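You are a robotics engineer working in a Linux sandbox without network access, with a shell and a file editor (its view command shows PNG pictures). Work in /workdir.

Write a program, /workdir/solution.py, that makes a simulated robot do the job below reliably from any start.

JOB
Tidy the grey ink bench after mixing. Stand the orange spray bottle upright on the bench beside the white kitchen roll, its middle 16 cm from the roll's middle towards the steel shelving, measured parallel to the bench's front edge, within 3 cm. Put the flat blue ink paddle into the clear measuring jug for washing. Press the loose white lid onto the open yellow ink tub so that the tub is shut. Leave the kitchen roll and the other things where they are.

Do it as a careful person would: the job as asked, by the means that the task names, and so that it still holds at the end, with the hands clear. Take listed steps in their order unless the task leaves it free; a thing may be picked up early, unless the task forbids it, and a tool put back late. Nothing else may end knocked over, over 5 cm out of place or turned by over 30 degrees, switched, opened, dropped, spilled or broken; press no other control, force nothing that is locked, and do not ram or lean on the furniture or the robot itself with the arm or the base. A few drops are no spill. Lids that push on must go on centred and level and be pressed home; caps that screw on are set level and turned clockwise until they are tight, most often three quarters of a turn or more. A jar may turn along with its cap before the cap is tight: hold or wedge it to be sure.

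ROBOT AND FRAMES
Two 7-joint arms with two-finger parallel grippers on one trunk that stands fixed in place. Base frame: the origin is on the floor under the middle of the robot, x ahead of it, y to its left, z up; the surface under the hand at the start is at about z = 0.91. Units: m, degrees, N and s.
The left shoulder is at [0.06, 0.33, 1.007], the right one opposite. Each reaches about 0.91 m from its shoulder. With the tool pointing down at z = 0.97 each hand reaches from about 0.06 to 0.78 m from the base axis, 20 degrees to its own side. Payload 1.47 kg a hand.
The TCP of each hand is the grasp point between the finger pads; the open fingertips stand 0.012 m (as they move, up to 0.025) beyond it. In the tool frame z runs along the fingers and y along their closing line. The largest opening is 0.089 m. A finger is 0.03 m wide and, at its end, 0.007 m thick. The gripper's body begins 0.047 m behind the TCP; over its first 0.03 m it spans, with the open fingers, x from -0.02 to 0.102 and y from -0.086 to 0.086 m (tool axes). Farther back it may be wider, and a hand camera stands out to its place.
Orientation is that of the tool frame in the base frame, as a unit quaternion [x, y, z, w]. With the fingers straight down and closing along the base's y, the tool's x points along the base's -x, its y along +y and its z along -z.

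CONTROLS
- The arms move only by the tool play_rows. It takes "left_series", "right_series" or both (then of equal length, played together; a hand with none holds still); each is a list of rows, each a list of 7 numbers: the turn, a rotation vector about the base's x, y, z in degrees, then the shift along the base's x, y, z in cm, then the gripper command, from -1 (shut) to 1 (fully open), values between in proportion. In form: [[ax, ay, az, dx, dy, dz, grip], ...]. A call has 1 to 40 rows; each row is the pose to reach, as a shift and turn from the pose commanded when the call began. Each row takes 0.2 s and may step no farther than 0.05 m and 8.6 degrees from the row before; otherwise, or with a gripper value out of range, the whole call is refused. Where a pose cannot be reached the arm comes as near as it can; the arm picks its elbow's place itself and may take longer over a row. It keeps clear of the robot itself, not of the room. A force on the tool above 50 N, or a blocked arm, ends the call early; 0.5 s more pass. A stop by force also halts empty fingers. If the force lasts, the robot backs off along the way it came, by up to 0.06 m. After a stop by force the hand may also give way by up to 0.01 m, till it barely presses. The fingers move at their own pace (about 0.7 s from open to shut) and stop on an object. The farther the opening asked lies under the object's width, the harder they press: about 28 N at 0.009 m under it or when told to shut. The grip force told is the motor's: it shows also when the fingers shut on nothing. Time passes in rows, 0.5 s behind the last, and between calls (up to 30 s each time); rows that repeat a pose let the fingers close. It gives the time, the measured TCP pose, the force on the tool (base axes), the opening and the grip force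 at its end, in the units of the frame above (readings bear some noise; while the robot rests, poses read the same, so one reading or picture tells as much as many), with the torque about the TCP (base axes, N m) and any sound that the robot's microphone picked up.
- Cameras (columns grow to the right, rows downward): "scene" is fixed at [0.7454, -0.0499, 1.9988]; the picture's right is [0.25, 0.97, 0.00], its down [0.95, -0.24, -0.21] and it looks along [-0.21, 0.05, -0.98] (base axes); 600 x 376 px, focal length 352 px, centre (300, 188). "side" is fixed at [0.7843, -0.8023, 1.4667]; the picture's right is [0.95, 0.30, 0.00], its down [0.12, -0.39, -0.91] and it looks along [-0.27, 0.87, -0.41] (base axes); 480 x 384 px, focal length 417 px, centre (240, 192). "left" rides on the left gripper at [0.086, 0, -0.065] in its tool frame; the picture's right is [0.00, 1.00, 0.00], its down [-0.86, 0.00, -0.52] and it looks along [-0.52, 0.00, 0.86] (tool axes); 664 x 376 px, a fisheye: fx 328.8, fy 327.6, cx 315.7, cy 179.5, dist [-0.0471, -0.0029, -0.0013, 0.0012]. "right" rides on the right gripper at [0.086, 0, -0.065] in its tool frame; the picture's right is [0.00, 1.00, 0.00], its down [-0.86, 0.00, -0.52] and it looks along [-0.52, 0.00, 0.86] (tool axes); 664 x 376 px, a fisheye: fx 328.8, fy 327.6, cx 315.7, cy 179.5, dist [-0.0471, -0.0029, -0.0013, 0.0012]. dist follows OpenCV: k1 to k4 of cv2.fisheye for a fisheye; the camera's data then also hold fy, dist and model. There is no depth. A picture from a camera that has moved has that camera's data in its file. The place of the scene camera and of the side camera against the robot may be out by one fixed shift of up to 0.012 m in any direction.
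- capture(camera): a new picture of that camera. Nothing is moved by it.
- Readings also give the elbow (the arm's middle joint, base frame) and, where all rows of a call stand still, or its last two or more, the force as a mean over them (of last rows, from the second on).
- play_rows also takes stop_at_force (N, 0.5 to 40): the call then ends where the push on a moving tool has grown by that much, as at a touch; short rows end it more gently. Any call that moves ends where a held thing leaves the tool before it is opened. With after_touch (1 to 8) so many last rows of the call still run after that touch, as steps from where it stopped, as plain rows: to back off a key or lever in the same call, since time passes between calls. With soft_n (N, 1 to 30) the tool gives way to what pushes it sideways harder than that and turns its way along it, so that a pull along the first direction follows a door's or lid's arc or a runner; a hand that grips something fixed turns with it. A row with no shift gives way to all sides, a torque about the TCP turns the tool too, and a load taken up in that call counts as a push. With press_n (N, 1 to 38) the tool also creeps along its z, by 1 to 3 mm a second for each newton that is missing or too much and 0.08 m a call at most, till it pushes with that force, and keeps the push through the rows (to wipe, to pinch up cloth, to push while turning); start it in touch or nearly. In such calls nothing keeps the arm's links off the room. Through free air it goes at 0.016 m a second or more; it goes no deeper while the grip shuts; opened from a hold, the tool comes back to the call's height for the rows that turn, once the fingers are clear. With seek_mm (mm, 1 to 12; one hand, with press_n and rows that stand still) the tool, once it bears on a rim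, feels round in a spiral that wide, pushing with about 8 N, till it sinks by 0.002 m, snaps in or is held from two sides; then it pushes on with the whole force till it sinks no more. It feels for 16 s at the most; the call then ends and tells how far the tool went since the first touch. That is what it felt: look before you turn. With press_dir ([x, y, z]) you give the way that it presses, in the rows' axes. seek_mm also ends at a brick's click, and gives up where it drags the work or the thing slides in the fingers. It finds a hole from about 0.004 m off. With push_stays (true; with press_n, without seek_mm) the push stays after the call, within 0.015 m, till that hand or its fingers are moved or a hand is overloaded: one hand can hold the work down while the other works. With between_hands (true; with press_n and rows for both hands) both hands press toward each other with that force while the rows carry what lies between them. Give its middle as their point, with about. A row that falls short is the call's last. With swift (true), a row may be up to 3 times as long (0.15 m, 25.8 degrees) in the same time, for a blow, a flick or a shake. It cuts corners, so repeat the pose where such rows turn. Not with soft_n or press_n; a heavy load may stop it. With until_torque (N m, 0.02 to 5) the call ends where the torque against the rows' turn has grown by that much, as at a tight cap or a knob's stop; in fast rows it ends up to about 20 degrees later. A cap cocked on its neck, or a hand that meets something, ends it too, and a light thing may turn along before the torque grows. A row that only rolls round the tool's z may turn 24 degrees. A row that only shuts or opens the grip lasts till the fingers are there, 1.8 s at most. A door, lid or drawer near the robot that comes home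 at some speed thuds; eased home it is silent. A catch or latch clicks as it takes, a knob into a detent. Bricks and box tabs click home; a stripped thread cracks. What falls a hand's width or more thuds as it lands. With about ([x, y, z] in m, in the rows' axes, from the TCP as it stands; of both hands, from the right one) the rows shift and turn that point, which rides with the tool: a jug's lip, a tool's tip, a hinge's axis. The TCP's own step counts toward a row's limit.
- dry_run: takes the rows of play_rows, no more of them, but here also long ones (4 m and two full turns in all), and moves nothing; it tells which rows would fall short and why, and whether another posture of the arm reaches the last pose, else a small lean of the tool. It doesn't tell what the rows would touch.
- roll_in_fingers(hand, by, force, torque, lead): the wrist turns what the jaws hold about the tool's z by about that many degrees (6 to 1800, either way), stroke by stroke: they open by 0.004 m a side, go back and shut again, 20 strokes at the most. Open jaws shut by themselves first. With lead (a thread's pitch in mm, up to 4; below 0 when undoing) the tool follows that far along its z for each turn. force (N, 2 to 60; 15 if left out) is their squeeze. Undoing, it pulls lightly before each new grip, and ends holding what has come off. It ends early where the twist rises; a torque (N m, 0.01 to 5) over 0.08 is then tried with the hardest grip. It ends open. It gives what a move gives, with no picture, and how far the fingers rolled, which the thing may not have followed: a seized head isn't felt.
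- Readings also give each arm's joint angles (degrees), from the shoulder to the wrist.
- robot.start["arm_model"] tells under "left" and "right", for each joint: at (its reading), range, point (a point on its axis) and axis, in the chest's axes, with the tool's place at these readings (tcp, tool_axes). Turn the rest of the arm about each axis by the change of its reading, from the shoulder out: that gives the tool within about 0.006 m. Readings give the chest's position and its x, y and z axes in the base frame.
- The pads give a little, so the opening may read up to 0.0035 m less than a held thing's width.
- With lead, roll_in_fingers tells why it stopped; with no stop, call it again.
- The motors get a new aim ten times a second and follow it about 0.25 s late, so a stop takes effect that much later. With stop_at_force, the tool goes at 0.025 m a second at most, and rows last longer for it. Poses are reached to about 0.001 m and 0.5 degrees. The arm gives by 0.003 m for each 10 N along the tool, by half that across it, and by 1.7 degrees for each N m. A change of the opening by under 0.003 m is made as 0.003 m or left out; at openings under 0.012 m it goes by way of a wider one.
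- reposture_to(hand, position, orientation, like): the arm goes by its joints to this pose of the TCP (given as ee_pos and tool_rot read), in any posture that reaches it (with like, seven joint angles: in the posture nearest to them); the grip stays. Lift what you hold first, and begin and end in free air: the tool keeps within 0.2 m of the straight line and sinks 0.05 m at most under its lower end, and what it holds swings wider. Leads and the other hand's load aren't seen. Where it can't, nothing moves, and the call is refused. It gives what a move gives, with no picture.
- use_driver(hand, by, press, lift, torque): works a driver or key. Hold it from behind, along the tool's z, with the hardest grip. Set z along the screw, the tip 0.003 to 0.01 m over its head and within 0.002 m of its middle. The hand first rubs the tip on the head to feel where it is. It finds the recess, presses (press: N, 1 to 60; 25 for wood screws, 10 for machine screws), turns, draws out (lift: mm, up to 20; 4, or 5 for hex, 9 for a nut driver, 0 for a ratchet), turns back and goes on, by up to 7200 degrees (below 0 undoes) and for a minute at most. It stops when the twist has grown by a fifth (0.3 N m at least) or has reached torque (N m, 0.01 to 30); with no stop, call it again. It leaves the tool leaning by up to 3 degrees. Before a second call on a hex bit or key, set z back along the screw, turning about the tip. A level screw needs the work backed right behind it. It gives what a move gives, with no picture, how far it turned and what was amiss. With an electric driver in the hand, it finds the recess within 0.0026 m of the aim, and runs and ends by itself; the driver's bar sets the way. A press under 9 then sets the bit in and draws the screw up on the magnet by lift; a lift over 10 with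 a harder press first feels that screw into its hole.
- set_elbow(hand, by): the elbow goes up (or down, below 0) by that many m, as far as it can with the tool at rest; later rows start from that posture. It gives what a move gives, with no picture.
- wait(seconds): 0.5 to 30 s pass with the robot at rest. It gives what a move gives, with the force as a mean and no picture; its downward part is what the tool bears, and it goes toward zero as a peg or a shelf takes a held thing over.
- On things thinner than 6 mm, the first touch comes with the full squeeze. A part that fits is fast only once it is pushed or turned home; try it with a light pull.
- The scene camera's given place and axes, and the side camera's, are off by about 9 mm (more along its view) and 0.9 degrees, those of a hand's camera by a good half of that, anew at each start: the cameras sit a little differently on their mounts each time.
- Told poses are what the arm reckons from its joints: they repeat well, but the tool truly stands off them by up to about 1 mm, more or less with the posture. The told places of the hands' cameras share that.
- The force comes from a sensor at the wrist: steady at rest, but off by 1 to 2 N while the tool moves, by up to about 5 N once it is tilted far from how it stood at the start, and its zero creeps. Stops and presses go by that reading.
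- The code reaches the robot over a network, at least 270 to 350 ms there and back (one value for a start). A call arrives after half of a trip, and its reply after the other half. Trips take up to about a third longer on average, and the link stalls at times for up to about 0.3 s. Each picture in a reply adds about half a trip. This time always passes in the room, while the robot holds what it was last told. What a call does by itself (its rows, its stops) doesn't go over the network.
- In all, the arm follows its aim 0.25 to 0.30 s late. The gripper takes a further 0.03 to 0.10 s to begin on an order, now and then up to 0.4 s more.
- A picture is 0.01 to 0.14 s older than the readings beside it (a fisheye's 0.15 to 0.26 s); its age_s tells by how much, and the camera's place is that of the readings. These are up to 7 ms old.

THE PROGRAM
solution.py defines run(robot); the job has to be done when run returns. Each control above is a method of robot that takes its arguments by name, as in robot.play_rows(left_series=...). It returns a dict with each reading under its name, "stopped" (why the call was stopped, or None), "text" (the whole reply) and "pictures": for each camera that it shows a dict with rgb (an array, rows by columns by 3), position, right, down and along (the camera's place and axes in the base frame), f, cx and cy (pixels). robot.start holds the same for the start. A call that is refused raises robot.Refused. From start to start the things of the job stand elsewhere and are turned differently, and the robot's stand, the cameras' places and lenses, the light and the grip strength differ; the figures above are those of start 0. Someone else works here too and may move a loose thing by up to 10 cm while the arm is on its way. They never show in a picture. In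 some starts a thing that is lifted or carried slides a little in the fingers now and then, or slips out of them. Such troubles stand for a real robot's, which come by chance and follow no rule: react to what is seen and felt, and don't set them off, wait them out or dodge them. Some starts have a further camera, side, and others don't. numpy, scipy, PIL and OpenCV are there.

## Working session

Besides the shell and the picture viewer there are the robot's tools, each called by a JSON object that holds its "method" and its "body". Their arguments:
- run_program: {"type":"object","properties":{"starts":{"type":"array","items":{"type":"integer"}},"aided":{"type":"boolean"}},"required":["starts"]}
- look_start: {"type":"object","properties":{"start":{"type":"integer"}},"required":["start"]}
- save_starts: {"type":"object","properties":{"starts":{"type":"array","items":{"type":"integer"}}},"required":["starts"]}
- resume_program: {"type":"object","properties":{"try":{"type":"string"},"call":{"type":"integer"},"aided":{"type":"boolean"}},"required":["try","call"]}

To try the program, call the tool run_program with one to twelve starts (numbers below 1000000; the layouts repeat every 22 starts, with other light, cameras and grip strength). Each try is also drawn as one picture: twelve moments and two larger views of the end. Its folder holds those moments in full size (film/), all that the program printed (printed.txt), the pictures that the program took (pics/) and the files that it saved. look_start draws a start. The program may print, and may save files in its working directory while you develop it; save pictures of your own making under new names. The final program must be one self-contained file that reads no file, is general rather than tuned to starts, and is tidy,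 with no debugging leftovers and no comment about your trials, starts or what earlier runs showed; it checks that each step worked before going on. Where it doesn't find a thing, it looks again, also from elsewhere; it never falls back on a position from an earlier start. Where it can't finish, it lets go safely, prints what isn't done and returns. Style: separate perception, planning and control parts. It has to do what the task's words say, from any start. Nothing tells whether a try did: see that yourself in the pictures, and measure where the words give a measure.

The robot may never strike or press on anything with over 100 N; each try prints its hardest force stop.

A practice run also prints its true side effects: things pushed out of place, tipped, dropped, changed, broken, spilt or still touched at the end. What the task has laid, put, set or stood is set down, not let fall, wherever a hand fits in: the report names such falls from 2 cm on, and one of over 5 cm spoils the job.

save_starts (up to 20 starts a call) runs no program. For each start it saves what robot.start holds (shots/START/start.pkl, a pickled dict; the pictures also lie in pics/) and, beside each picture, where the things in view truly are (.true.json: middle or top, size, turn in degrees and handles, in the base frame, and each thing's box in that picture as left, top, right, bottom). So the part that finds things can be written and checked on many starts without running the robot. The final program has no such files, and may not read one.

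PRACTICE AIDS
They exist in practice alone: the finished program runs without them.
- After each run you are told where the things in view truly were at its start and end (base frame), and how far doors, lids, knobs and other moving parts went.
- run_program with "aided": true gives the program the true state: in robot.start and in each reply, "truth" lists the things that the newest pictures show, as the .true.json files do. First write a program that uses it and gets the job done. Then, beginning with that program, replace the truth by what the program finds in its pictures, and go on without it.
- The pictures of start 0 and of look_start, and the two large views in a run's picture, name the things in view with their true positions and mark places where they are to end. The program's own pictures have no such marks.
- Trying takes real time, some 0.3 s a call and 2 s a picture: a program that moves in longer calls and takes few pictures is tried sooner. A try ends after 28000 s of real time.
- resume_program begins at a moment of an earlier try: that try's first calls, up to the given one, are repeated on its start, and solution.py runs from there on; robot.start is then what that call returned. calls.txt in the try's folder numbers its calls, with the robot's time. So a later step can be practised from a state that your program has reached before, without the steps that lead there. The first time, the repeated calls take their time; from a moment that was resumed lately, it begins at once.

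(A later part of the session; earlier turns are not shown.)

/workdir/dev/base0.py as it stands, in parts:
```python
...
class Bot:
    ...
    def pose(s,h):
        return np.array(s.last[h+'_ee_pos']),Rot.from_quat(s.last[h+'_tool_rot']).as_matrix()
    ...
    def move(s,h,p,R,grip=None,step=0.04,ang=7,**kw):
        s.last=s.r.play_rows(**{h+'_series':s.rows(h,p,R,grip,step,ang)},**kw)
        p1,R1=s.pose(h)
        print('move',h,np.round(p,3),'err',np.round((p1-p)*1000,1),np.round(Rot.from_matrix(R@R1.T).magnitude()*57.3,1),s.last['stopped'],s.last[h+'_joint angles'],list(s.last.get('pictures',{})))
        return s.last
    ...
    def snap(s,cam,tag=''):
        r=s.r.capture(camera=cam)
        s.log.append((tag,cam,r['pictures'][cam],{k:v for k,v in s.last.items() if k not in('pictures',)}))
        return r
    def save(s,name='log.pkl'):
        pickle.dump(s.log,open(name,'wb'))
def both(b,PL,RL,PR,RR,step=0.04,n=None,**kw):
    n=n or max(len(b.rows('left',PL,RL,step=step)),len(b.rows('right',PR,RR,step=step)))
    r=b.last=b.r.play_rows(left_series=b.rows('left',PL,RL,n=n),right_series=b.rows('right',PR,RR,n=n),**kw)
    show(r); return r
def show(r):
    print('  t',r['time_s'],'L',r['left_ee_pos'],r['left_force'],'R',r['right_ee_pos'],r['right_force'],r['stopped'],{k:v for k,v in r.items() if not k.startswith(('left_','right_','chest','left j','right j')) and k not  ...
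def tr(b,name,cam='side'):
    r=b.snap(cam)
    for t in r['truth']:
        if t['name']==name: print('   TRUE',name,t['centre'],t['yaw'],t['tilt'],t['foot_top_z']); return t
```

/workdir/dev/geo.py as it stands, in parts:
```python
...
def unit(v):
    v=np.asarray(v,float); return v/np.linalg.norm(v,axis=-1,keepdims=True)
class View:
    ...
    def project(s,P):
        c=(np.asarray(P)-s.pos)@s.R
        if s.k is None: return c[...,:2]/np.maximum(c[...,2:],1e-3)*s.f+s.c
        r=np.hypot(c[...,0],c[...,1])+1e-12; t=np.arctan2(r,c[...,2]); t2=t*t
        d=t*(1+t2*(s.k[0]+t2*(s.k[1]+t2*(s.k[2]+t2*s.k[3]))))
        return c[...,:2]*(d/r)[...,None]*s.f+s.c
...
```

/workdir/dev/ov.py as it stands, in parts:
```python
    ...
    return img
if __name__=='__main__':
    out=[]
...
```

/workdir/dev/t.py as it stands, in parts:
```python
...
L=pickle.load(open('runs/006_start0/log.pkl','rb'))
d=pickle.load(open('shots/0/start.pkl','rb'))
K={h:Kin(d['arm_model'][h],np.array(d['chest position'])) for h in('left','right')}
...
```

View /workdir/dev/a.png

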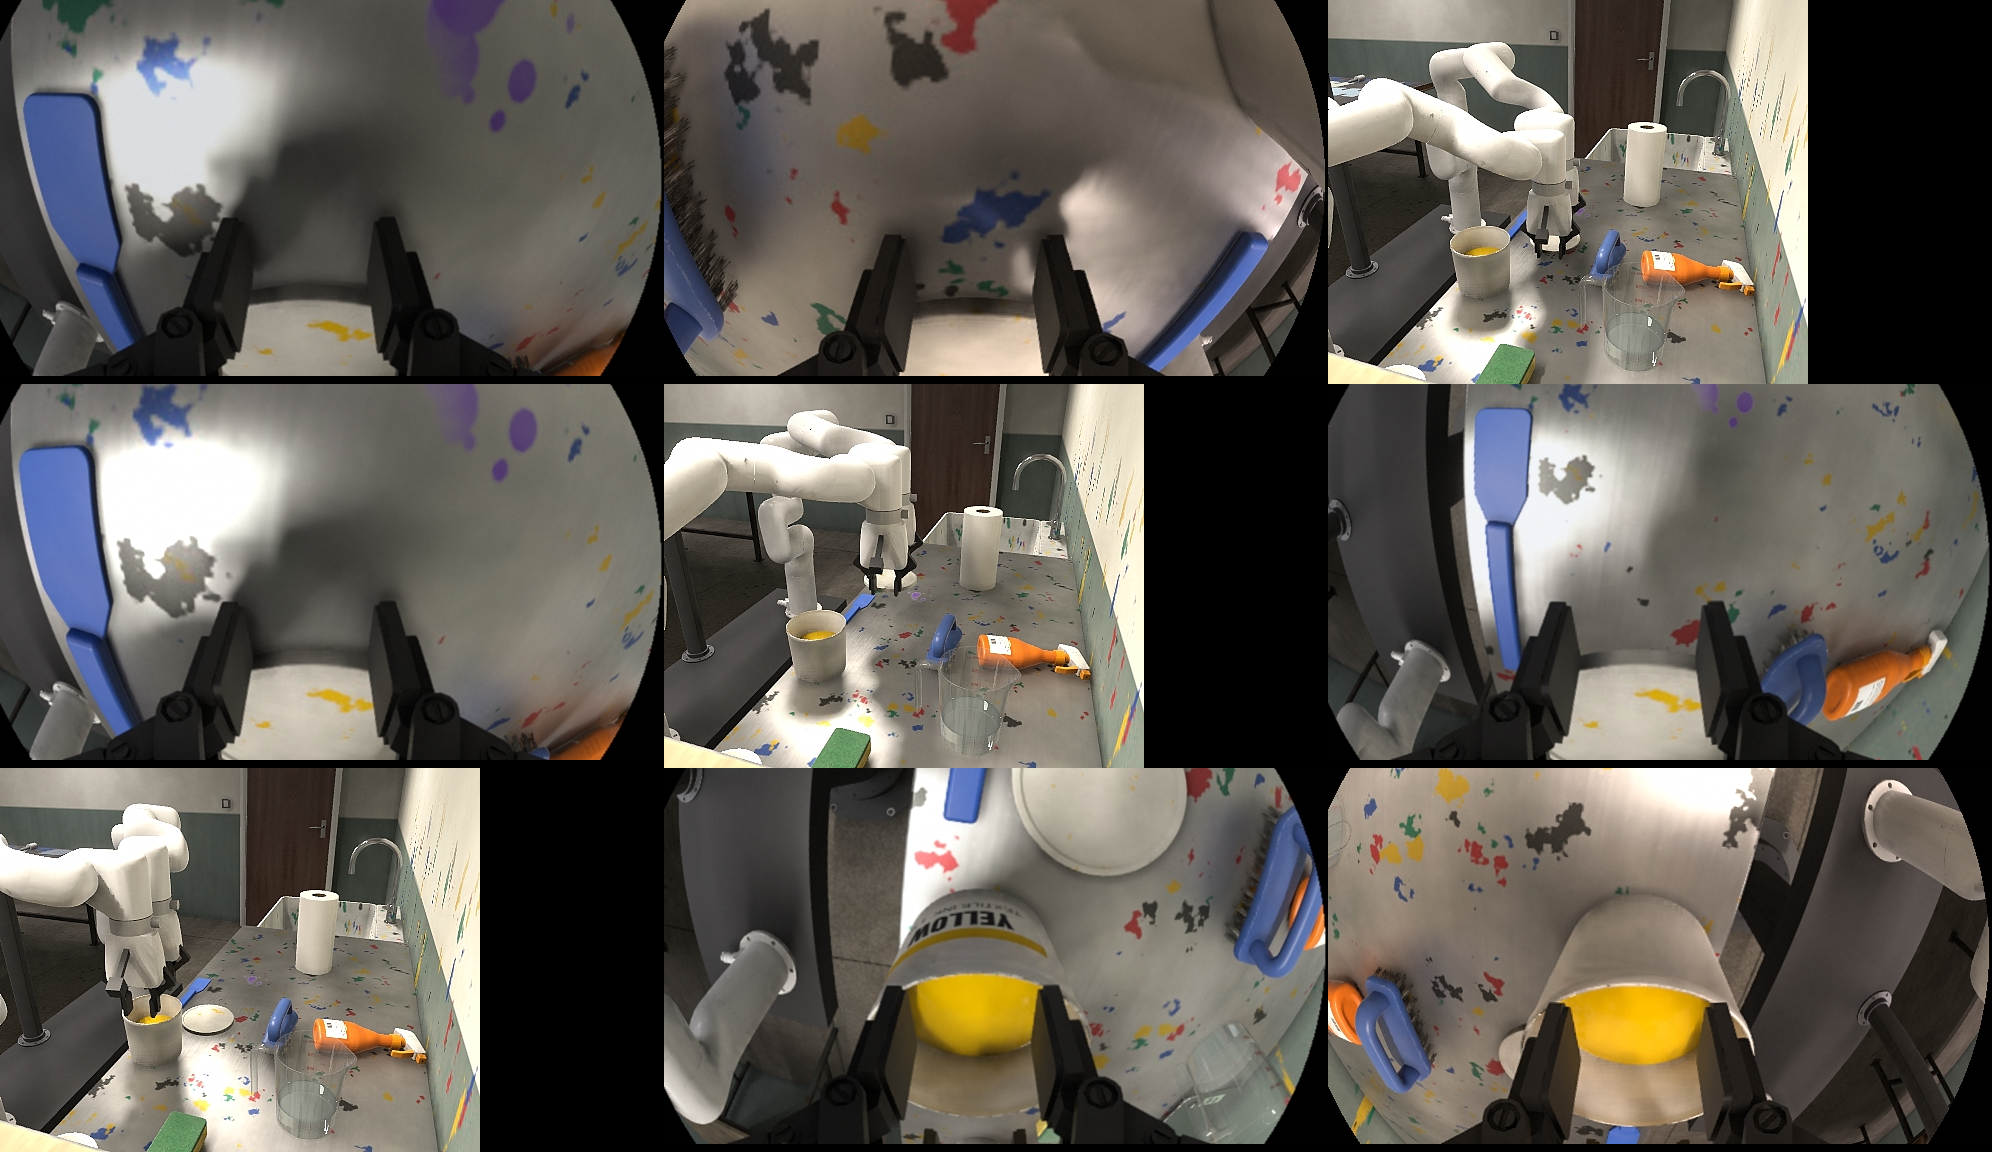

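```bash
cd /workdir; cat runs/007_start0/calls.txt | tr '\n' ';'; cat > dev/e6.py <<'E'
def run(robot):
    np.set_printoptions(precision=4,suppress=True,linewidth=170)
    b=Bot(robot); d=robot.start
    b.grip={'left':0,'right':0}
    def carry(dp,n,F,smooth=True,**kw):
        pl,_=b.pose('left'); pr,_=b.pose('right')
        s=np.arange(1,n+1)/n
        if smooth: s=s*s*(3-2*s)
        rows=[[0,0,0,*map(float,np.array(dp)*100*k),0] for k in s]
        if F: kw.update(between_hands=True,press_n=F,about=list(map(float,(pl-pr)/2+[0,0,-0.02])))
        r=b.last=robot.play_rows(left_series=rows,right_series=rows,**kw)
        print('carry',dp,n,F);show(r); print('   gap',np.linalg.norm(b.pose('left')[0]-b.pose('right')[0])); return r
    carry([0,0,0],8,14); tr(b,'yellow ink tub lid')
    carry([0,0,0.015],5,14); tr(b,'yellow ink tub lid')
    for n,F in ((20,14),(10,14),(20,0),(10,0),(5,0),(5,14)):
        carry([0,0.08,0],n,F); carry([0,-0.08,0],n,F)
        tr(b,'yellow ink tub lid')
    b.save()
E
cat dev/base0.py dev/kin1.py dev/e6.py > solution.py
```

```text
1 3.9 s reposture_to;2 7.7 s reposture_to;3 11.8 s play_rows;4 12.2 s capture;5 12.7 s capture;6 14.6 s play_rows;7 16.6 s play_rows;8 16.9 s capture;9 17.4 s capture;10 20.1 s play_rows;11 20.5 s capture;12 21.0 s capture;13 24.1 s play_rows;14 24.5 s capture;15 25.0 s capture;16 28.9 s play_rows;17 29.2 s capture;18 29.7 s capture;19 30.2 s capture;20 32.2 s wait;
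```

{"method": "resume_program", "body": {"try": "007_start0", "call": 10, "aided": true}}

```text
start 0: the program ran to its end; ended at 68 s after 22 calls; force stops 0; side effects: yellow ink/cap is still touched; picture: runs/008_start0/film.png
truly, at the start (base frame, m): small spray bottle middle [0.826, -0.002, 0.932], turned 105.0 degrees; ink bench worktop top [0.638, 0.05, 0.91], turned -90.0 degrees; blue ink paddle middle [0.363, 0.08, 0.916], turned 90.0 degrees; measuring jug middle [0.717, -0.242, 0.982], turned 179.0 degrees; yellow ink tub middle [0.391, -0.145, 0.964], turned -159.0 degrees; yellow ink tub lid middle [0.478, 0.07, 0.915], turned 90.0 degrees; sponge middle [0.55, -0.37, 0.926]; scrubbing brush middle [0.637, -0.014, 0.952], turned 89.0 degrees; mixing cup middle [0.45, -0.5, 0.955], turned 90.0 degrees; kitchen roll middle [0.652, 0.391, 1.025], turned 90.0 degrees
truly, at the end (base frame, m): small spray bottle middle [0.826, -0.002, 0.932], turned 105.0 degrees; ink bench worktop top [0.638, 0.05, 0.91], turned -90.0 degrees; blue ink paddle middle [0.363, 0.08, 0.916], turned 90.0 degrees; measuring jug middle [0.717, -0.242, 0.982], turned 179.0 degrees; yellow ink tub middle [0.391, -0.145, 0.964], turned -159.0 degrees; yellow ink tub lid middle [0.478, 0.07, 0.93], turned 90.0 degrees; scrubbing brush middle [0.637, -0.014, 0.952], turned 89.0 degrees; kitchen roll middle [0.652, 0.391, 1.025], turned 90.0 degrees; top ink bench drawer middle [0.576, 0.438, 0.788], slid to 0.0 (shut 0.0, open 0.475); sponge middle [0.55, -0.37, 0.926]; small spray bottle trigger middle [0.9, -0.015, 0.926], turned to -0.0 degrees (shut 0.0, open 20.0); second ink bench drawer middle [0.576, 0.438, 0.642], slid to 0.0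 (shut 0.0, open 0.475)
truly, parts that move: top ink bench drawer slides from 0 (shut) to 475 (open) mm: 0 at the start, 0 to 0 on the way, 0 at the end; small spray bottle trigger turns from 0 (shut) to 20 (open) degrees: -0 at the start, -0 to -0 on the way, -0 at the end; second ink bench drawer slides from 0 (shut) to 475 (open) mm: 0 at the start, 0 to 0 on the way, 0 at the end; kitchen scale tare button slides from 0 (shut) to 2 (open) mm: -0 at the start, -0 to -0 on the way, -0 at the end; left ink bench cupboard door turns from 0 (shut) to 94 (open) degrees: 0 at the start, 0 to 0 on the way, 0 at the end
 0.1432, 0.9482] [-2.4, 13.1, 0.0] R [0.4932, -0.0038, 0.9481] [2.3, -13.2, -0.1] None {}
   gap 0.14929909577756992
   TRUE yellow ink tub lid [0.48, 0.07, 0.928] 91.0 0 [0.923, 0.933]
carry [0, 0.08, 0] 20 14
  t 30.5 L [0.4675, 0.2225, 0.9493] [-1.7, 14.2, 0.2] R [0.4944, 0.0759, 0.9474] [1.7, -14.4, -0.2] None {}
   gap 0.14905965248852557
carry [0, -0.08, 0] 20 14
  t 35.4 L [0.4673, 0.143, 0.9483] [-2.0, 13.8, -0.3] R [0.4935, -0.0038, 0.9477] [1.8, -13.4, -0.1] None {}
   gap 0.14912089055528066
   TRUE yellow ink tub lid [0.48, 0.07, 0.928] 90.0 0 [0.923, 0.933]
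carry [0, 0.08, 0] 10 14
  t 39.0 L [0.4671, 0.2226, 0.9484] [-1.7, 12.4, 0.3] R [0.4934, 0.076, 0.9472] [1.5, -13.0, -0.4] None {}
   gap 0.1489452584005278
carry [0, -0.08, 0] 10 14
  t 42.0 L [0.4671, 0.1433, 0.9485] [-1.7, 10.1, 0.0] R [0.4931, -0.0037, 0.9487] [1.5, -10.0, -0.1] None {}
   gap 0.14928174704229583
   TRUE yellow ink tub lid [0.479, 0.07, 0.928] 90.0 0 [0.923, 0.934]
carry [0, 0.08, 0] 20 0
  t 47.4 L [0.4665, 0.2231, 0.9492] [-1.2, 10.2, 0.0] R [0.493, 0.0762, 0.9478] [1.2, -10.1, -0.1] None {}
   gap 0.14927766075337592
carry [0, -0.08, 0] 20 0
  t 52.3 L [0.4663, 0.1431, 0.9484] [-1.5, 10.3, 0.2] R [0.4928, -0.0038, 0.9483] [1.4, -9.8, -0.1] None {}
   gap 0.1492711291576506
   TRUE yellow ink tub lid [0.479, 0.07, 0.928] 90.0 0 [0.923, 0.933]
carry [0, 0.08, 0] 10 0
  t 55.8 L [0.4668, 0.2227, 0.9494] [-1.7, 9.8, 0.0] R [0.493, 0.0756, 0.948] [1.7, -9.7, 0.0] None {}
   gap 0.14942158478613457
carry [0, -0.08, 0] 10 0
  t 58.7 L [0.4666, 0.1433, 0.9486] [-1.2, 10.1, -0.1] R [0.493, -0.0038, 0.9482] [1.5, -9.8, 0.0] None {}
   gap 0.14945076112218364
   TRUE yellow ink tub lid [0.48, 0.07, 0.928] 90.0 0 [0.923, 0.934]
carry [0, 0.08, 0] 5 0
  t 61.1 L [0.4669, 0.2228, 0.9493] [-1.2, 9.9, -0.1] R [0.4935, 0.0759, 0.9479] [1.1, -10.0, 0.0] None {}
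   gap 0.1492954453424484
carry [0, -0.08, 0] 5 0
  t 63.1 L [0.467, 0.1431, 0.9489] [-1.7, 9.6, 0.0] R [0.4931, -0.0037, 0.9485] [2.0, -9.4, 0.0] None {}
   gap 0.14910268273911104
   TRUE yellow ink tub lid [0.48, 0.07, 0.929] 90.0 1 [0.923, 0.934]
carry [0, 0.08, 0] 5 14
  t 65.5 L [0.4658, 0.2231, 0.9492] [-1.6, 4.5, 0.0] R [0.4919, 0.0756, 0.9492] [1.3, -4.7, -0.1] None {}
   gap 0.14979138827048769
carry [0, -0.08, 0] 5 14
  t 67.4 L [0.4654, 0.1441, 0.9498] [-0.8, 0.9, 0.1] R [0.491, -0.0043, 0.9497] [0.8, -0.9, -0.2] None {}
   gap 0.1505919320548083
   TRUE yellow ink tub lid [0.478, 0.07, 0.93] 90.0 1 [0.924, 0.936]
```

```bash
cd /workdir; cat > dev/e7.py <<'E'
def run(robot):
    np.set_printoptions(precision=4,suppress=True,linewidth=170)
    b=Bot(robot); d=robot.start
    b.grip={'left':0,'right':0}
    def carry(dp,n,F=0,smooth=True,**kw):
        pl,_=b.pose('left'); pr,_=b.pose('right')
        s=np.arange(1,n+1)/n
        if smooth: s=s*s*(3-2*s)
        rows=[[0,0,0,*map(float,np.array(dp)*100*k),0] for k in s]
        if F: kw.update(between_hands=True,press_n=F,about=list(map(float,(pl-pr)/2+[0,0,-0.02])))
        r=b.last=robot.play_rows(left_series=rows,right_series=rows,**kw)
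        print('carry',np.array(dp),n,F);show(r); return r
    mid=lambda:(b.pose('left')[0]+b.pose('right')[0])/2
    carry([0,0,0],8,12)
    carry([0,0,0.125],8)
    U=np.array([0.391,-0.145])
    carry(np.r_[U-mid()[:2],0],12); tr(b,'yellow ink tub lid'); tr(b,'yellow ink tub')
    carry([0,0,1.047-mid()[2]],4)
    for off in ([0.006,0],[0.004,0],[0.002,0],[0,0]):
        carry(np.r_[U+off-mid()[:2],0],3)
        carry([0,0,-0.02],20,smooth=False,stop_at_force=2.5); print('MID',off,mid())
        tr(b,'yellow ink tub lid'); 
        if off[0]: carry([0,0,1.047-mid()[2]],4)
    b.snap('left');b.snap('right')
    a=np.radians(100); u=np.array([np.cos(a),np.sin(a),0])
    (pl,RL),(pr,RR)=b.pose('left'),b.pose('right')
    both(b,pl+0.012*u,RL,pr-0.012*u,RR,n=5); tr(b,'yellow ink tub lid')
    both(b,pl+0.1*u+[0,0,0.1],RL,pr-0.012*u+[0,0,0.03],RR,n=5)
    b.move('right',np.r_[U,1.07],RR,grip=-1); b.snap('left')
    b.move('right',np.r_[U,1.0],RR,step=0.003,stop_at_force=3); show(b.last)
    for F in (5,10,15,20,25,30):
        b.last=robot.play_rows(right_series=[[0,0,0,0,0,0,-1]]*6,press_n=F); print(F);show(b.last)
    tr(b,'yellow ink tub lid')
    b.move('right',np.r_[U,1.15],RR);tr(b,'yellow ink tub lid')
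    b.save()
E
cat dev/base0.py dev/kin1.py dev/e7.py > solution.py
```

```text
(no output)
```

{"method": "resume_program", "body": {"try": "007_start0", "call": 10, "aided": true}}

```text
start 0: the program ran to its end; ended at 78 s after 38 calls; force stops 0; side effects: none; picture: runs/009_start0/film.png
truly, at the start (base frame, m): small spray bottle middle [0.826, -0.002, 0.932], turned 105.0 degrees; ink bench worktop top [0.638, 0.05, 0.91], turned -90.0 degrees; blue ink paddle middle [0.363, 0.08, 0.916], turned 90.0 degrees; measuring jug middle [0.717, -0.242, 0.982], turned 179.0 degrees; yellow ink tub middle [0.391, -0.145, 0.964], turned -159.0 degrees; yellow ink tub lid middle [0.478, 0.07, 0.915], turned 90.0 degrees; sponge middle [0.55, -0.37, 0.926]; scrubbing brush middle [0.637, -0.014, 0.952], turned 89.0 degrees; mixing cup middle [0.45, -0.5, 0.955], turned 90.0 degrees; kitchen roll middle [0.652, 0.391, 1.025], turned 90.0 degrees
truly, at the end (base frame, m): small spray bottle middle [0.826, -0.002, 0.932], turned 105.0 degrees; ink bench worktop top [0.638, 0.05, 0.91], turned -90.0 degrees; blue ink paddle middle [0.363, 0.08, 0.916], turned 90.0 degrees; measuring jug middle [0.717, -0.242, 0.982], turned 179.0 degrees; yellow ink tub middle [0.391, -0.145, 0.964], turned -159.0 degrees; yellow ink tub lid middle [0.391, -0.145, 1.016], turned 91.0 degrees; scrubbing brush middle [0.637, -0.014, 0.952], turned 89.0 degrees; sponge middle [0.55, -0.37, 0.926]; mixing cup middle [0.45, -0.5, 0.955], turned 90.0 degrees
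truly, parts that move: small spray bottle trigger turns from 0 (shut) to 20 (open) degrees: -0 at the start, -0 to -0 on the way, -0 at the end; kitchen scale tare button slides from 0 (shut) to 2 (open) mm: -0 at the start, -0 to -0 on the way, -0 at the end
187, 1.044] [-0.2, -0.3, 0.8] stopped in row 7 (right hand): the force on the tool changed by as much as was asked; the commanded pose now lies on the row's line, as far along as the tool got {'stopped in row 7 (right hand)': "the force on the tool changed by as much as was asked; the commanded pose now lies on the row's line, as far along as the tool got"}
MID [0, 0] [ 0.391  -0.1451  1.0421]
   TRUE yellow ink tub lid [0.392, -0.147, 1.029] 91.0 13 [1.008, 1.051]
  t 55.3 L [0.3767, -0.0595, 1.0404] [0.0, -0.2, 0.0] R [0.4053, -0.23, 1.0436] [-0.1, 0.2, -0.1] None {}
   TRUE yellow ink tub lid [0.392, -0.146, 1.02] 92.0 3 [1.01, 1.029]
  t 57.9 L [0.3606, 0.0269, 1.1406] [-0.2, -0.3, 0.3] R [0.4058, -0.2305, 1.0749] [0.0, 0.1, -0.3] None {}
move right [ 0.391 -0.145  1.07 ] err [ 0.3  0.2 -0.6] 0.3 None [10.1, -20.1, 16.2, 119.4, 4.9, 80.2, 104.6] []
move right [ 0.391 -0.145  1.   ] err [ 0.6  0.1 46.4] 0.4 stopped in row 10 (right hand): the force on the tool changed by as much as was asked; the commanded pose now lies on the row's line, as far along as the tool got [10.0, -19.9, 16.8, 122.8, 4.8, 76.7, 105.2] []
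  t 62.7 L [0.3606, 0.0269, 1.1405] [0.0, -0.3, 0.1] R [0.3916, -0.1449, 1.0464] [-0.1, 0.1, 0.9] stopped in row 10 (right hand): the force on the tool changed by as much as was asked; the commanded pose now lies on the row's line, as far along as the tool got {'stopped in row 10 (right hand)': "the force on the tool changed by as much as was asked; the commanded pose now lies on the row's line, as far along as the tool got"}
5
  t 64.8 L [0.3605, 0.0269, 1.1405] [0.0, -0.2, 0.1] R [0.3914, -0.1449, 1.0461] [-0.7, -0.3, 5.2] None {}
10
  t 67.1 L [0.3605, 0.0269, 1.1405] [-0.1, -0.2, -0.2] R [0.3914, -0.1448, 1.0459] [0.5, 0.3, 9.3] None {}
15
  t 69.2 L [0.3603, 0.0269, 1.1406] [0.1, -0.3, 0.0] R [0.3917, -0.1447, 1.0456] [-1.2, -0.8, 14.5] None {}
20
  t 71.4 L [0.3602, 0.0269, 1.1406] [-0.1, 0.0, 0.1] R [0.3919, -0.145, 1.0446] [-3.7, -2.2, 19.6] None {'heard': 'snap'}
25
  t 73.5 L [0.3601, 0.0269, 1.1407] [0.0, -0.1, 0.1] R [0.3923, -0.1448, 1.0445] [-5.4, -3.1, 24.5] None {}
30
  t 75.6 L [0.3602, 0.027, 1.1406] [-0.1, -0.2, 0.2] R [0.3925, -0.1443, 1.0445] [-5.0, -2.8, 30.1] None {}
   TRUE yellow ink tub lid [0.392, -0.144, 1.016] 91.0 0 [1.011, 1.021]
move right [ 0.391 -0.145  1.15 ] err [ -1.5  -1.  -19.3] 1.2 None [9.1, -17.8, 16.4, 107.0, 4.2, 91.5, 105.1] []
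   TRUE yellow ink tub lid [0.391, -0.145, 1.016] 91.0 0 [1.011, 1.021]
```

```bash
cd /workdir; cat runs/009_start0/printed.txt | cut -c1-250
```

```text
carry [0 0 0] 8 12
  t 22.6 L [0.4675, 0.143, 0.9355] [-2.8, 11.9, 3.8] R [0.4933, -0.0041, 0.9353] [2.0, -12.6, 2.2] None {}
carry [0.    0.    0.125] 8 0
  t 25.1 L [0.4671, 0.1426, 1.0588] [-2.6, 10.1, 0.0] R [0.4931, -0.0045, 1.0585] [2.9, -10.5, -0.2] None {}
carry [-0.0891 -0.214   0.    ] 12 0
  t 28.4 L [0.3778, -0.0705, 1.0571] [-4.5, 14.7, -0.4] R [0.4031, -0.2175, 1.0605] [4.6, -14.7, 0.2] None {}
   TRUE yellow ink tub lid [0.39, -0.144, 1.038] 90.0 2 [1.031, 1.045]
   TRUE yellow ink tub [0.391, -0.145, 0.964] -159.0 0 [0.91, 1.017]
carry [ 0.      0.     -0.0118] 4 0
  t 31.1 L [0.3782, -0.0709, 1.0456] [-4.4, 14.5, -0.3] R [0.4032, -0.2178, 1.0477] [4.3, -14.4, 0.4] None {}
carry [ 0.0063 -0.0006  0.    ] 3 0
  t 32.6 L [0.3842, -0.0714, 1.0452] [-4.9, 15.1, -0.6] R [0.4091, -0.2183, 1.0484] [4.8, -15.1, 0.2] None {}
carry [ 0.    0.   -0.02] 20 0
  t 34.6 L [0.384, -0.0711, 1.0424] [-0.5, 1.4, 0.7] R [0.4091, -0.2187, 1.0442] [0.5, -1.5, 0.0] stopped in row 6 (left hand): the force on the tool changed by as much as was asked; the commanded pose now lies on the row's line, as far along as the 
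MID [0.006, 0] [ 0.3966 -0.1449  1.0433]
   TRUE yellow ink tub lid [0.396, -0.145, 1.023] 90.0 1 [1.017, 1.029]
carry [0.     0.     0.0037] 4 0
  t 36.8 L [0.3839, -0.0708, 1.046] [-0.2, 0.4, 0.2] R [0.4092, -0.2188, 1.0482] [0.2, -0.3, -0.2] None {}
carry [-0.0015 -0.0002  0.    ] 3 0
  t 38.3 L [0.3823, -0.0715, 1.0455] [-0.8, 1.5, -0.1] R [0.4075, -0.219, 1.048] [0.7, -1.4, -0.2] None {}
carry [ 0.    0.   -0.02] 20 0
  t 40.7 L [0.3824, -0.0711, 1.0405] [-0.1, -0.1, 0.1] R [0.4079, -0.2189, 1.0423] [0.2, 0.0, -0.2] stopped in row 8 (left hand): the force on the tool changed by as much as was asked; the commanded pose now lies on the row's line, as far along as th
MID [0.004, 0] [ 0.3952 -0.145   1.0414]
   TRUE yellow ink tub lid [0.395, -0.145, 1.02] 90.0 4 [1.011, 1.03]
carry [0.     0.     0.0056] 4 0
  t 43.1 L [0.3826, -0.0714, 1.0468] [-0.2, 0.1, 0.5] R [0.4078, -0.219, 1.0477] [-0.1, 0.2, -0.2] None {}
carry [-0.0022  0.0002  0.    ] 3 0
  t 44.5 L [0.3801, -0.0716, 1.046] [0.2, 0.8, 0.2] R [0.4058, -0.2187, 1.049] [0.0, -0.2, 0.5] None {}
carry [ 0.    0.   -0.02] 20 0
  t 46.0 L [0.3802, -0.0717, 1.046] [-0.1, -0.2, 0.1] R [0.4054, -0.2185, 1.0489] [-0.2, 0.1, 0.3] stopped in row 3 (right hand): the force on the tool changed by as much as was asked; the commanded pose now lies on the row's line, as far along as th
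MID [0.002, 0] [ 0.3928 -0.1451  1.0474]
   TRUE yellow ink tub lid [0.393, -0.145, 1.021] 91.0 4 [1.01, 1.032]
carry [ 0.      0.     -0.0005] 4 0
  t 48.2 L [0.3803, -0.0717, 1.046] [0.1, -0.2, -0.2] R [0.4055, -0.2185, 1.0491] [-0.1, 0.2, 0.2] None {}
carry [-0.0019  0.0001  0.    ] 3 0
  t 49.7 L [0.3787, -0.0709, 1.0461] [0.0, 0.0, 0.2] R [0.4036, -0.2179, 1.0478] [0.1, 0.2, 0.0] None {}
carry [ 0.    0.   -0.02] 20 0
  t 52.0 L [0.3785, -0.0714, 1.0403] [0.3, 0.0, 0.4] R [0.4035, -0.2187, 1.044] [-0.2, -0.3, 0.8] stopped in row 7 (right hand): the force on the tool changed by as much as was asked; the commanded pose now lies on the row's line, as far along as the
MID [0, 0] [ 0.391  -0.1451  1.0421]
   TRUE yellow ink tub lid [0.392, -0.147, 1.029] 91.0 13 [1.008, 1.051]
  t 55.3 L [0.3767, -0.0595, 1.0404] [0.0, -0.2, 0.0] R [0.4053, -0.23, 1.0436] [-0.1, 0.2, -0.1] None {}
   TRUE yellow ink tub lid [0.392, -0.146, 1.02] 92.0 3 [1.01, 1.029]
  t 57.9 L [0.3606, 0.0269, 1.1406] [-0.2, -0.3, 0.3] R [0.4058, -0.2305, 1.0749] [0.0, 0.1, -0.3] None {}
move right [ 0.391 -0.145  1.07 ] err [ 0.3  0.2 -0.6] 0.3 None [10.1, -20.1, 16.2, 119.4, 4.9, 80.2, 104.6] []
move right [ 0.391 -0.145  1.   ] err [ 0.6  0.1 46.4] 0.4 stopped in row 10 (right hand): the force on the tool changed by as much as was asked; the commanded pose now lies on the row's line, as far along as the tool got [10.0, -19.9, 16.8, 122.8, 4
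  t 62.7 L [0.3606, 0.0269, 1.1405] [0.0, -0.3, 0.1] R [0.3916, -0.1449, 1.0464] [-0.1, 0.1, 0.9] stopped in row 10 (right hand): the force on the tool changed by as much as was asked; the commanded pose now lies on the row's line, as far along as th
5
  t 64.8 L [0.3605, 0.0269, 1.1405] [0.0, -0.2, 0.1] R [0.3914, -0.1449, 1.0461] [-0.7, -0.3, 5.2] None {}
10
  t 67.1 L [0.3605, 0.0269, 1.1405] [-0.1, -0.2, -0.2] R [0.3914, -0.1448, 1.0459] [0.5, 0.3, 9.3] None {}
15
  t 69.2 L [0.3603, 0.0269, 1.1406] [0.1, -0.3, 0.0] R [0.3917, -0.1447, 1.0456] [-1.2, -0.8, 14.5] None {}
20
  t 71.4 L [0.3602, 0.0269, 1.1406] [-0.1, 0.0, 0.1] R [0.3919, -0.145, 1.0446] [-3.7, -2.2, 19.6] None {'heard': 'snap'}
25
  t 73.5 L [0.3601, 0.0269, 1.1407] [0.0, -0.1, 0.1] R [0.3923, -0.1448, 1.0445] [-5.4, -3.1, 24.5] None {}
30
  t 75.6 L [0.3602, 0.027, 1.1406] [-0.1, -0.2, 0.2] R [0.3925, -0.1443, 1.0445] [-5.0, -2.8, 30.1] None {}
   TRUE yellow ink tub lid [0.392, -0.144, 1.016] 91.0 0 [1.011, 1.021]
move right [ 0.391 -0.145  1.15 ] err [ -1.5  -1.  -19.3] 1.2 None [9.1, -17.8, 16.4, 107.0, 4.2, 91.5, 105.1] []
   TRUE yellow ink tub lid [0.391, -0.145, 1.016] 91.0 0 [1.011, 1.021]
```

```bash
cd /workdir; cat > dev/cal.py <<'E'
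import sys; sys.path.insert(0,'/workdir/dev')
from geo import *
from scipy.optimize import least_squares
import time
Z=0.91; CELL=0.0015
GX=np.arange(0.18,1.04,CELL); GY=np.arange(-0.70,0.80,CELL)
def grid(z): 
    return np.stack(np.broadcast_arrays(GX[:,None],GY[None,:],z),-1).astype(np.float32)
class V2(View):
    def __init__(s,cam,pic):
        super().__init__(pic); s.cam=cam; s.pos0=s.pos.copy(); s.R0=s.R.copy()
        h,w=s.rgb.shape[:2]; s.ok=np.ones((h,w),np.uint8)
        if s.k is not None:
            yy,xx=np.mgrid[:h,:w]; s.ok[np.hypot((xx-s.c[0])/s.f[0],(yy-s.c[1])/s.f[1])>0.98]=0
            dark=cv2.morphologyEx((s.rgb.max(2)<45).astype(np.uint8),cv2.MORPH_OPEN,np.ones((15,15)))
            s.ok[cv2.dilate(dark,np.ones((13,13)))>0]=0
    def correct(s,d):
        s.pos=s.pos0+s.R0@d[:3]; s.R=s.R0@Rot.from_rotvec(d[3:]).as_matrix()
    def ortho(s,z=Z):
        P=grid(z); uv=s.project(P).astype(np.float32)
        im=cv2.remap(s.rgb,uv[...,0],uv[...,1],cv2.INTER_LINEAR)
        ok=cv2.remap(s.ok,uv[...,0],uv[...,1],cv2.INTER_NEAREST)
        d=P-s.pos; ok[(d**2).sum(-1)/(-d[...,2])/s.f[0]>0.006]=0
        return im,ok
    def texture(s):
        im,ok=s.ortho(); L=np.log(cv2.GaussianBlur(im.astype(np.float32),(0,0),0.8)+10); L-=cv2.GaussianBlur(L,(0,0),7)
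        s.tex=L; s.tok=cv2.erode(ok,np.ones((27,27)))
        g=np.linalg.norm(L,axis=2)
        c=cv2.goodFeaturesToTrack(g,160,0.02,14,mask=s.tok,blockSize=7); s.feat=np.zeros((0,2),int) if c is None else c[:,0].astype(int)
def match(a,b,reach):
    H=11; A=[];B=[]
    for j,i in a.feat:
        if not b.tok[i,j] or min(i,j,len(GX)-1-i,len(GY)-1-j)<H+reach: continue
        r=cv2.matchTemplate(b.tex[i-H-reach:i+H+reach+1,j-H-reach:j+H+reach+1],a.tex[i-H:i+H+1,j-H:j+H+1],cv2.TM_CCOEFF_NORMED)
        m,n=np.unravel_index(r.argmax(),r.shape)
        if r[m,n]<0.8 or min(m,n)==0 or max(m,n)==2*reach: continue
        di=0.5*(r[m-1,n]-r[m+1,n])/(r[m-1,n]-2*r[m,n]+r[m+1,n]); dj=0.5*(r[m,n-1]-r[m,n+1])/(r[m,n-1]-2*r[m,n]+r[m,n+1])
        A.append([GX[i],GY[j],Z]); B.append([GX[i]+(m-reach+di)*CELL,GY[j]+(n-reach+dj)*CELL,Z])
    if len(A)<4: return None
    return a,b,unit(np.array(A)-a.pos)@a.R,unit(np.array(B)-b.pos)@b.R
def adjust(views,M,x0=None,sz=0.005):
    cams=sorted({v.cam for v in views}); sig=np.r_[np.concatenate([[0.004]*3+[0.007]*3 if c in('left','right') else [0.012]*3+[0.014]*3 for c in cams]),sz]
    def res(x,prior=True):
        x=x*sig
        for v in views: v.correct(x[6*cams.index(v.cam):][:6])
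        out=[]
        for a,b,ra,rb in M:
            da,db=ra@a.R.T,rb@b.R.T; ta=(Z+x[-1]-a.pos[2])/da[:,2]; tb=(Z+x[-1]-b.pos[2])/db[:,2]
            e=(a.pos+da*ta[:,None]-b.pos-db*tb[:,None])[:,:2]
            out.append((e/(0.0004+0.3*np.hypot(ta/da[:,2]/a.f[0],tb/db[:,2]/b.f[0]))[:,None]).ravel())
        return np.concatenate(out+([x/sig] if prior else []))
    x=np.zeros(len(sig)) if x0 is None else x0
    for fs in (8,2,1): x=least_squares(res,x,loss='cauchy',f_scale=fs,max_nfev=15).x
    r=res(x,False); print('n',len(r)//2,'med',np.median(np.abs(r)),'in',np.mean(np.abs(r)<2))
    for i,c in enumerate(cams): print(c,(x*sig)[6*i:6*i+3]*1000,np.degrees((x*sig)[6*i+3:6*i+6]))
    print('dz',x[-1]*sz); return x
def calibrate(views,sz=0.005):
    x=None
    for reach in (26,4):
        for v in views: v.texture()
        M=[m for i,a in enumerate(views) for b in views[:i] for m in [match(a,b,reach)] if m]
        x=adjust(views,M,x,sz)
if __name__=='__main__':
    L=pickle.load(open('runs/003_start0/log.pkl','rb')); d=pickle.load(open('shots/0/start.pkl','rb'))
    views=[V2(c,p) for c,p in d['pictures'].items()]+[V2(c,p) for t,c,p,s in L if t in('lid','pad','tub','bot','bot2','roll','jug','jug2','jug3','bot3','shut')]
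    t=time.time(); calibrate(views); print(time.time()-t)
    for v in views: del v.tex,v.tok
    pickle.dump([v.__dict__ for v in views],open('dev/v003.pkl','wb'))
    ims=[v.ortho() for v in views]; W=sum(i*(o[...,None]*1.0) for i,o in ims)/(sum(o*1.0 for i,o in ims)[...,None]+1e-6)
    cv2.imwrite('dev/a.png',cv2.resize(W[...,::-1],None,fx=1.5,fy=1.5))
E
python3 dev/cal.py
```

```text
n 3381 med 0.3370568191678591 in 0.8349600709849158
left [3.9883 3.2149 2.1026] [-0.0169 -0.326   0.3856]
right [ 2.8662 -1.5242  5.1655] [ 0.2402 -0.0429  0.0528]
scene [  7.6738   2.2481 -11.1079] [-0.8238  0.141   0.0988]
side [ 1.19    3.9137 -0.11  ] [ 0.1263  0.1284 -0.3302]
dz -0.00017159065918603535
n 2741 med 0.23865161231508086 in 0.9815760671287851
left [3.9166 3.2004 2.1329] [-0.019  -0.3186  0.3855]
right [ 2.857  -1.51    5.1836] [ 0.2405 -0.0447  0.0545]
scene [  7.7121   1.9501 -11.1174] [-0.8396  0.1397  0.1014]
side [ 2.2246  4.491  -0.4332] [ 0.1676  0.0674 -0.3003]
dz -0.0002139359349867384
14.56061577796936[ WARN:0@15.711] global loadsave.cpp:1063 imwrite_ Unsupported depth image for selected encoder is fallbacked to CV_8U.
```

View /workdir/dev/a.png

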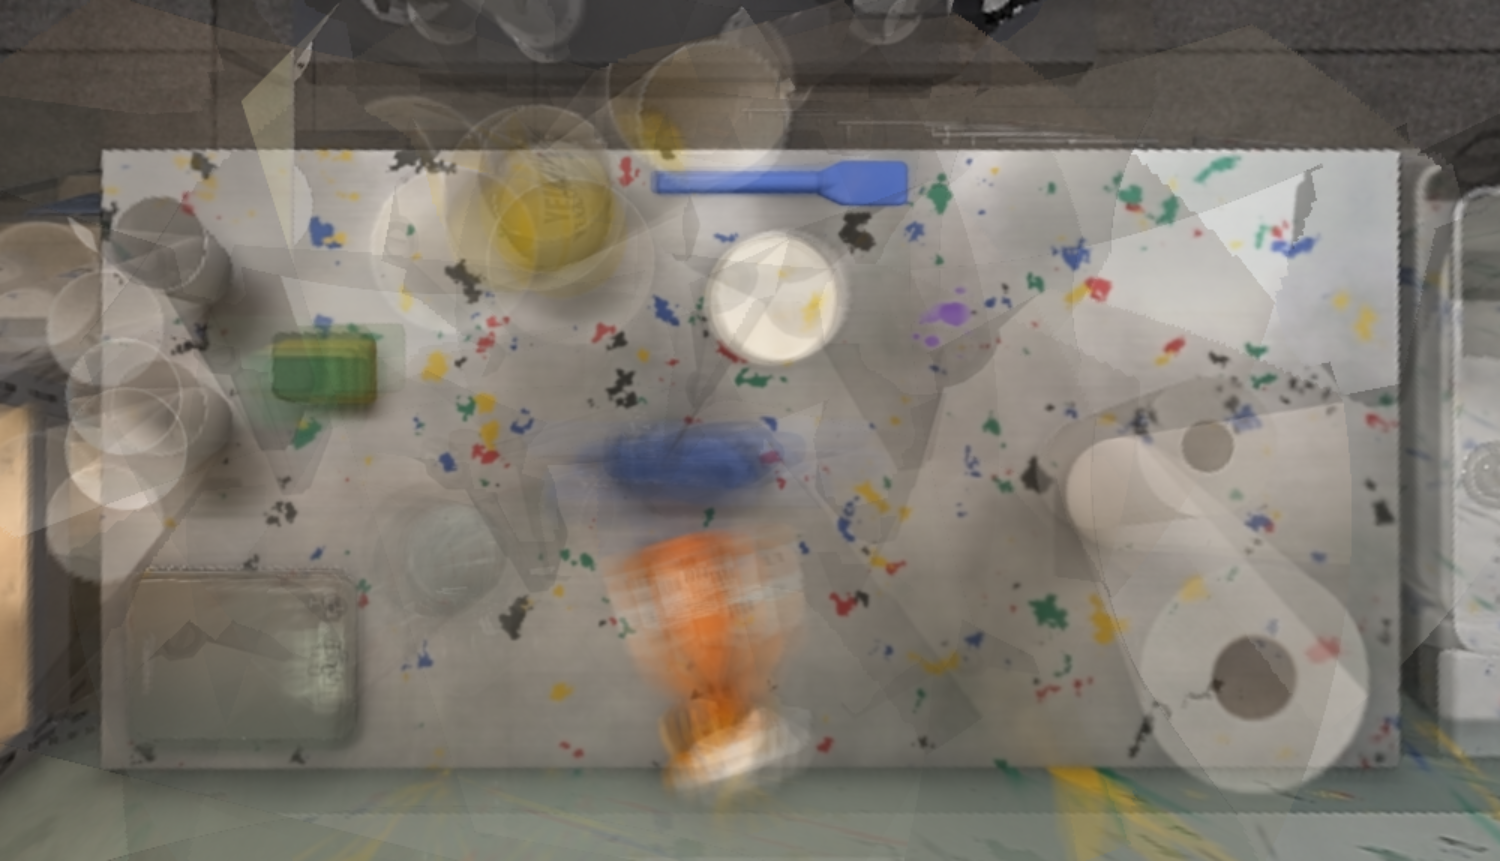

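```bash
cd /workdir; cat > dev/t.py <<'E'
import sys; sys.path.insert(0,'/workdir/dev')
from cal import *
V=[]
for d in pickle.load(open('dev/v003.pkl','rb')):
    v=V2.__new__(V2); v.__dict__.update(d); V.append(v)
names=['scene','right','left','side','shut','lid','pad','tub','bot','bot2','roll','jug','jug2','jug3','bot3']
V=dict(zip(names,V))
def slab(v,o,e1,e2,r1,r2,c=0.0004,step=0.02):
    a=np.arange(*r1,c); b=np.arange(*r2,c)[::-1]
    P=np.array(o)+a[None,:,None]*np.array(e1)+b[:,None,None]*np.array(e2)
    uv=v.project(P).astype(np.float32); im=cv2.remap(v.rgb,uv[...,0],uv[...,1],cv2.INTER_CUBIC)
    for t in np.arange(np.ceil(r1[0]/step)*step,r1[1]-1e-6,step):
        x=int(round((t-r1[0])/c)); im[::4,x]=(255,0,0) if abs(t)>1e-6 else (0,255,0)
    for t in np.arange(np.ceil(r2[0]/step)*step,r2[1]-1e-6,step):
        y=int(round((b[0]-t)/c)); im[min(y,len(b)-1),::4]=(255,0,0) if abs(t)>1e-6 else (0,255,0); cv2.putText(im,f'{t:.2f}',(0,y),0,0.4,(255,255,0))
    return im
if __name__=='__main__':
  a=np.radians(15); t=np.radians(5); ax=np.array([np.cos(a)*np.cos(t),np.sin(a)*np.cos(t),-np.sin(t)]); w=np.array([np.sin(a),-np.cos(a),0])
  o=np.array([0.826,-0.002,0.932])
  r=[slab(V[n],o,w,ax,(-0.08,0.08),(-0.14,0.14)) for n in('bot','bot3','jug','roll')]
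  r.append(slab(V['side'],o,-np.cross(ax,w),ax,(-0.06,0.06),(-0.14,0.14)))
  cv2.imwrite('dev/a.png',np.hstack(r)[...,::-1])
  r=[slab(V['pad'],[0.363,0.08,0.916],[1,0,0],[0,1,0],(-0.04,0.04),(-0.14,0.14))]
  r+=[slab(V['jug'],[0.732,-0.242,z],[0,-1,0],[1,0,0],(-0.08,0.08),(-0.14,0.14)) for z in (1.055,0.95)]
  r+=[slab(V['side'],[0.732,-0.242,0.91],[1,0.09,0],[0,0,1],(-0.13,0.1),(-0.08,0.20))]
  r+=[slab(V['side'],[0.391,-0.145,0.91],[0.86,0.51,0],[0,0,1],(-0.07,0.07),(-0.08,0.20))]
  cv2.imwrite('dev/b.png',np.hstack([x[:700] for x in r])[...,::-1])
E
python3 dev/t.py; cp dev/t.py dev/slab.py
```

```text
(no output)
```

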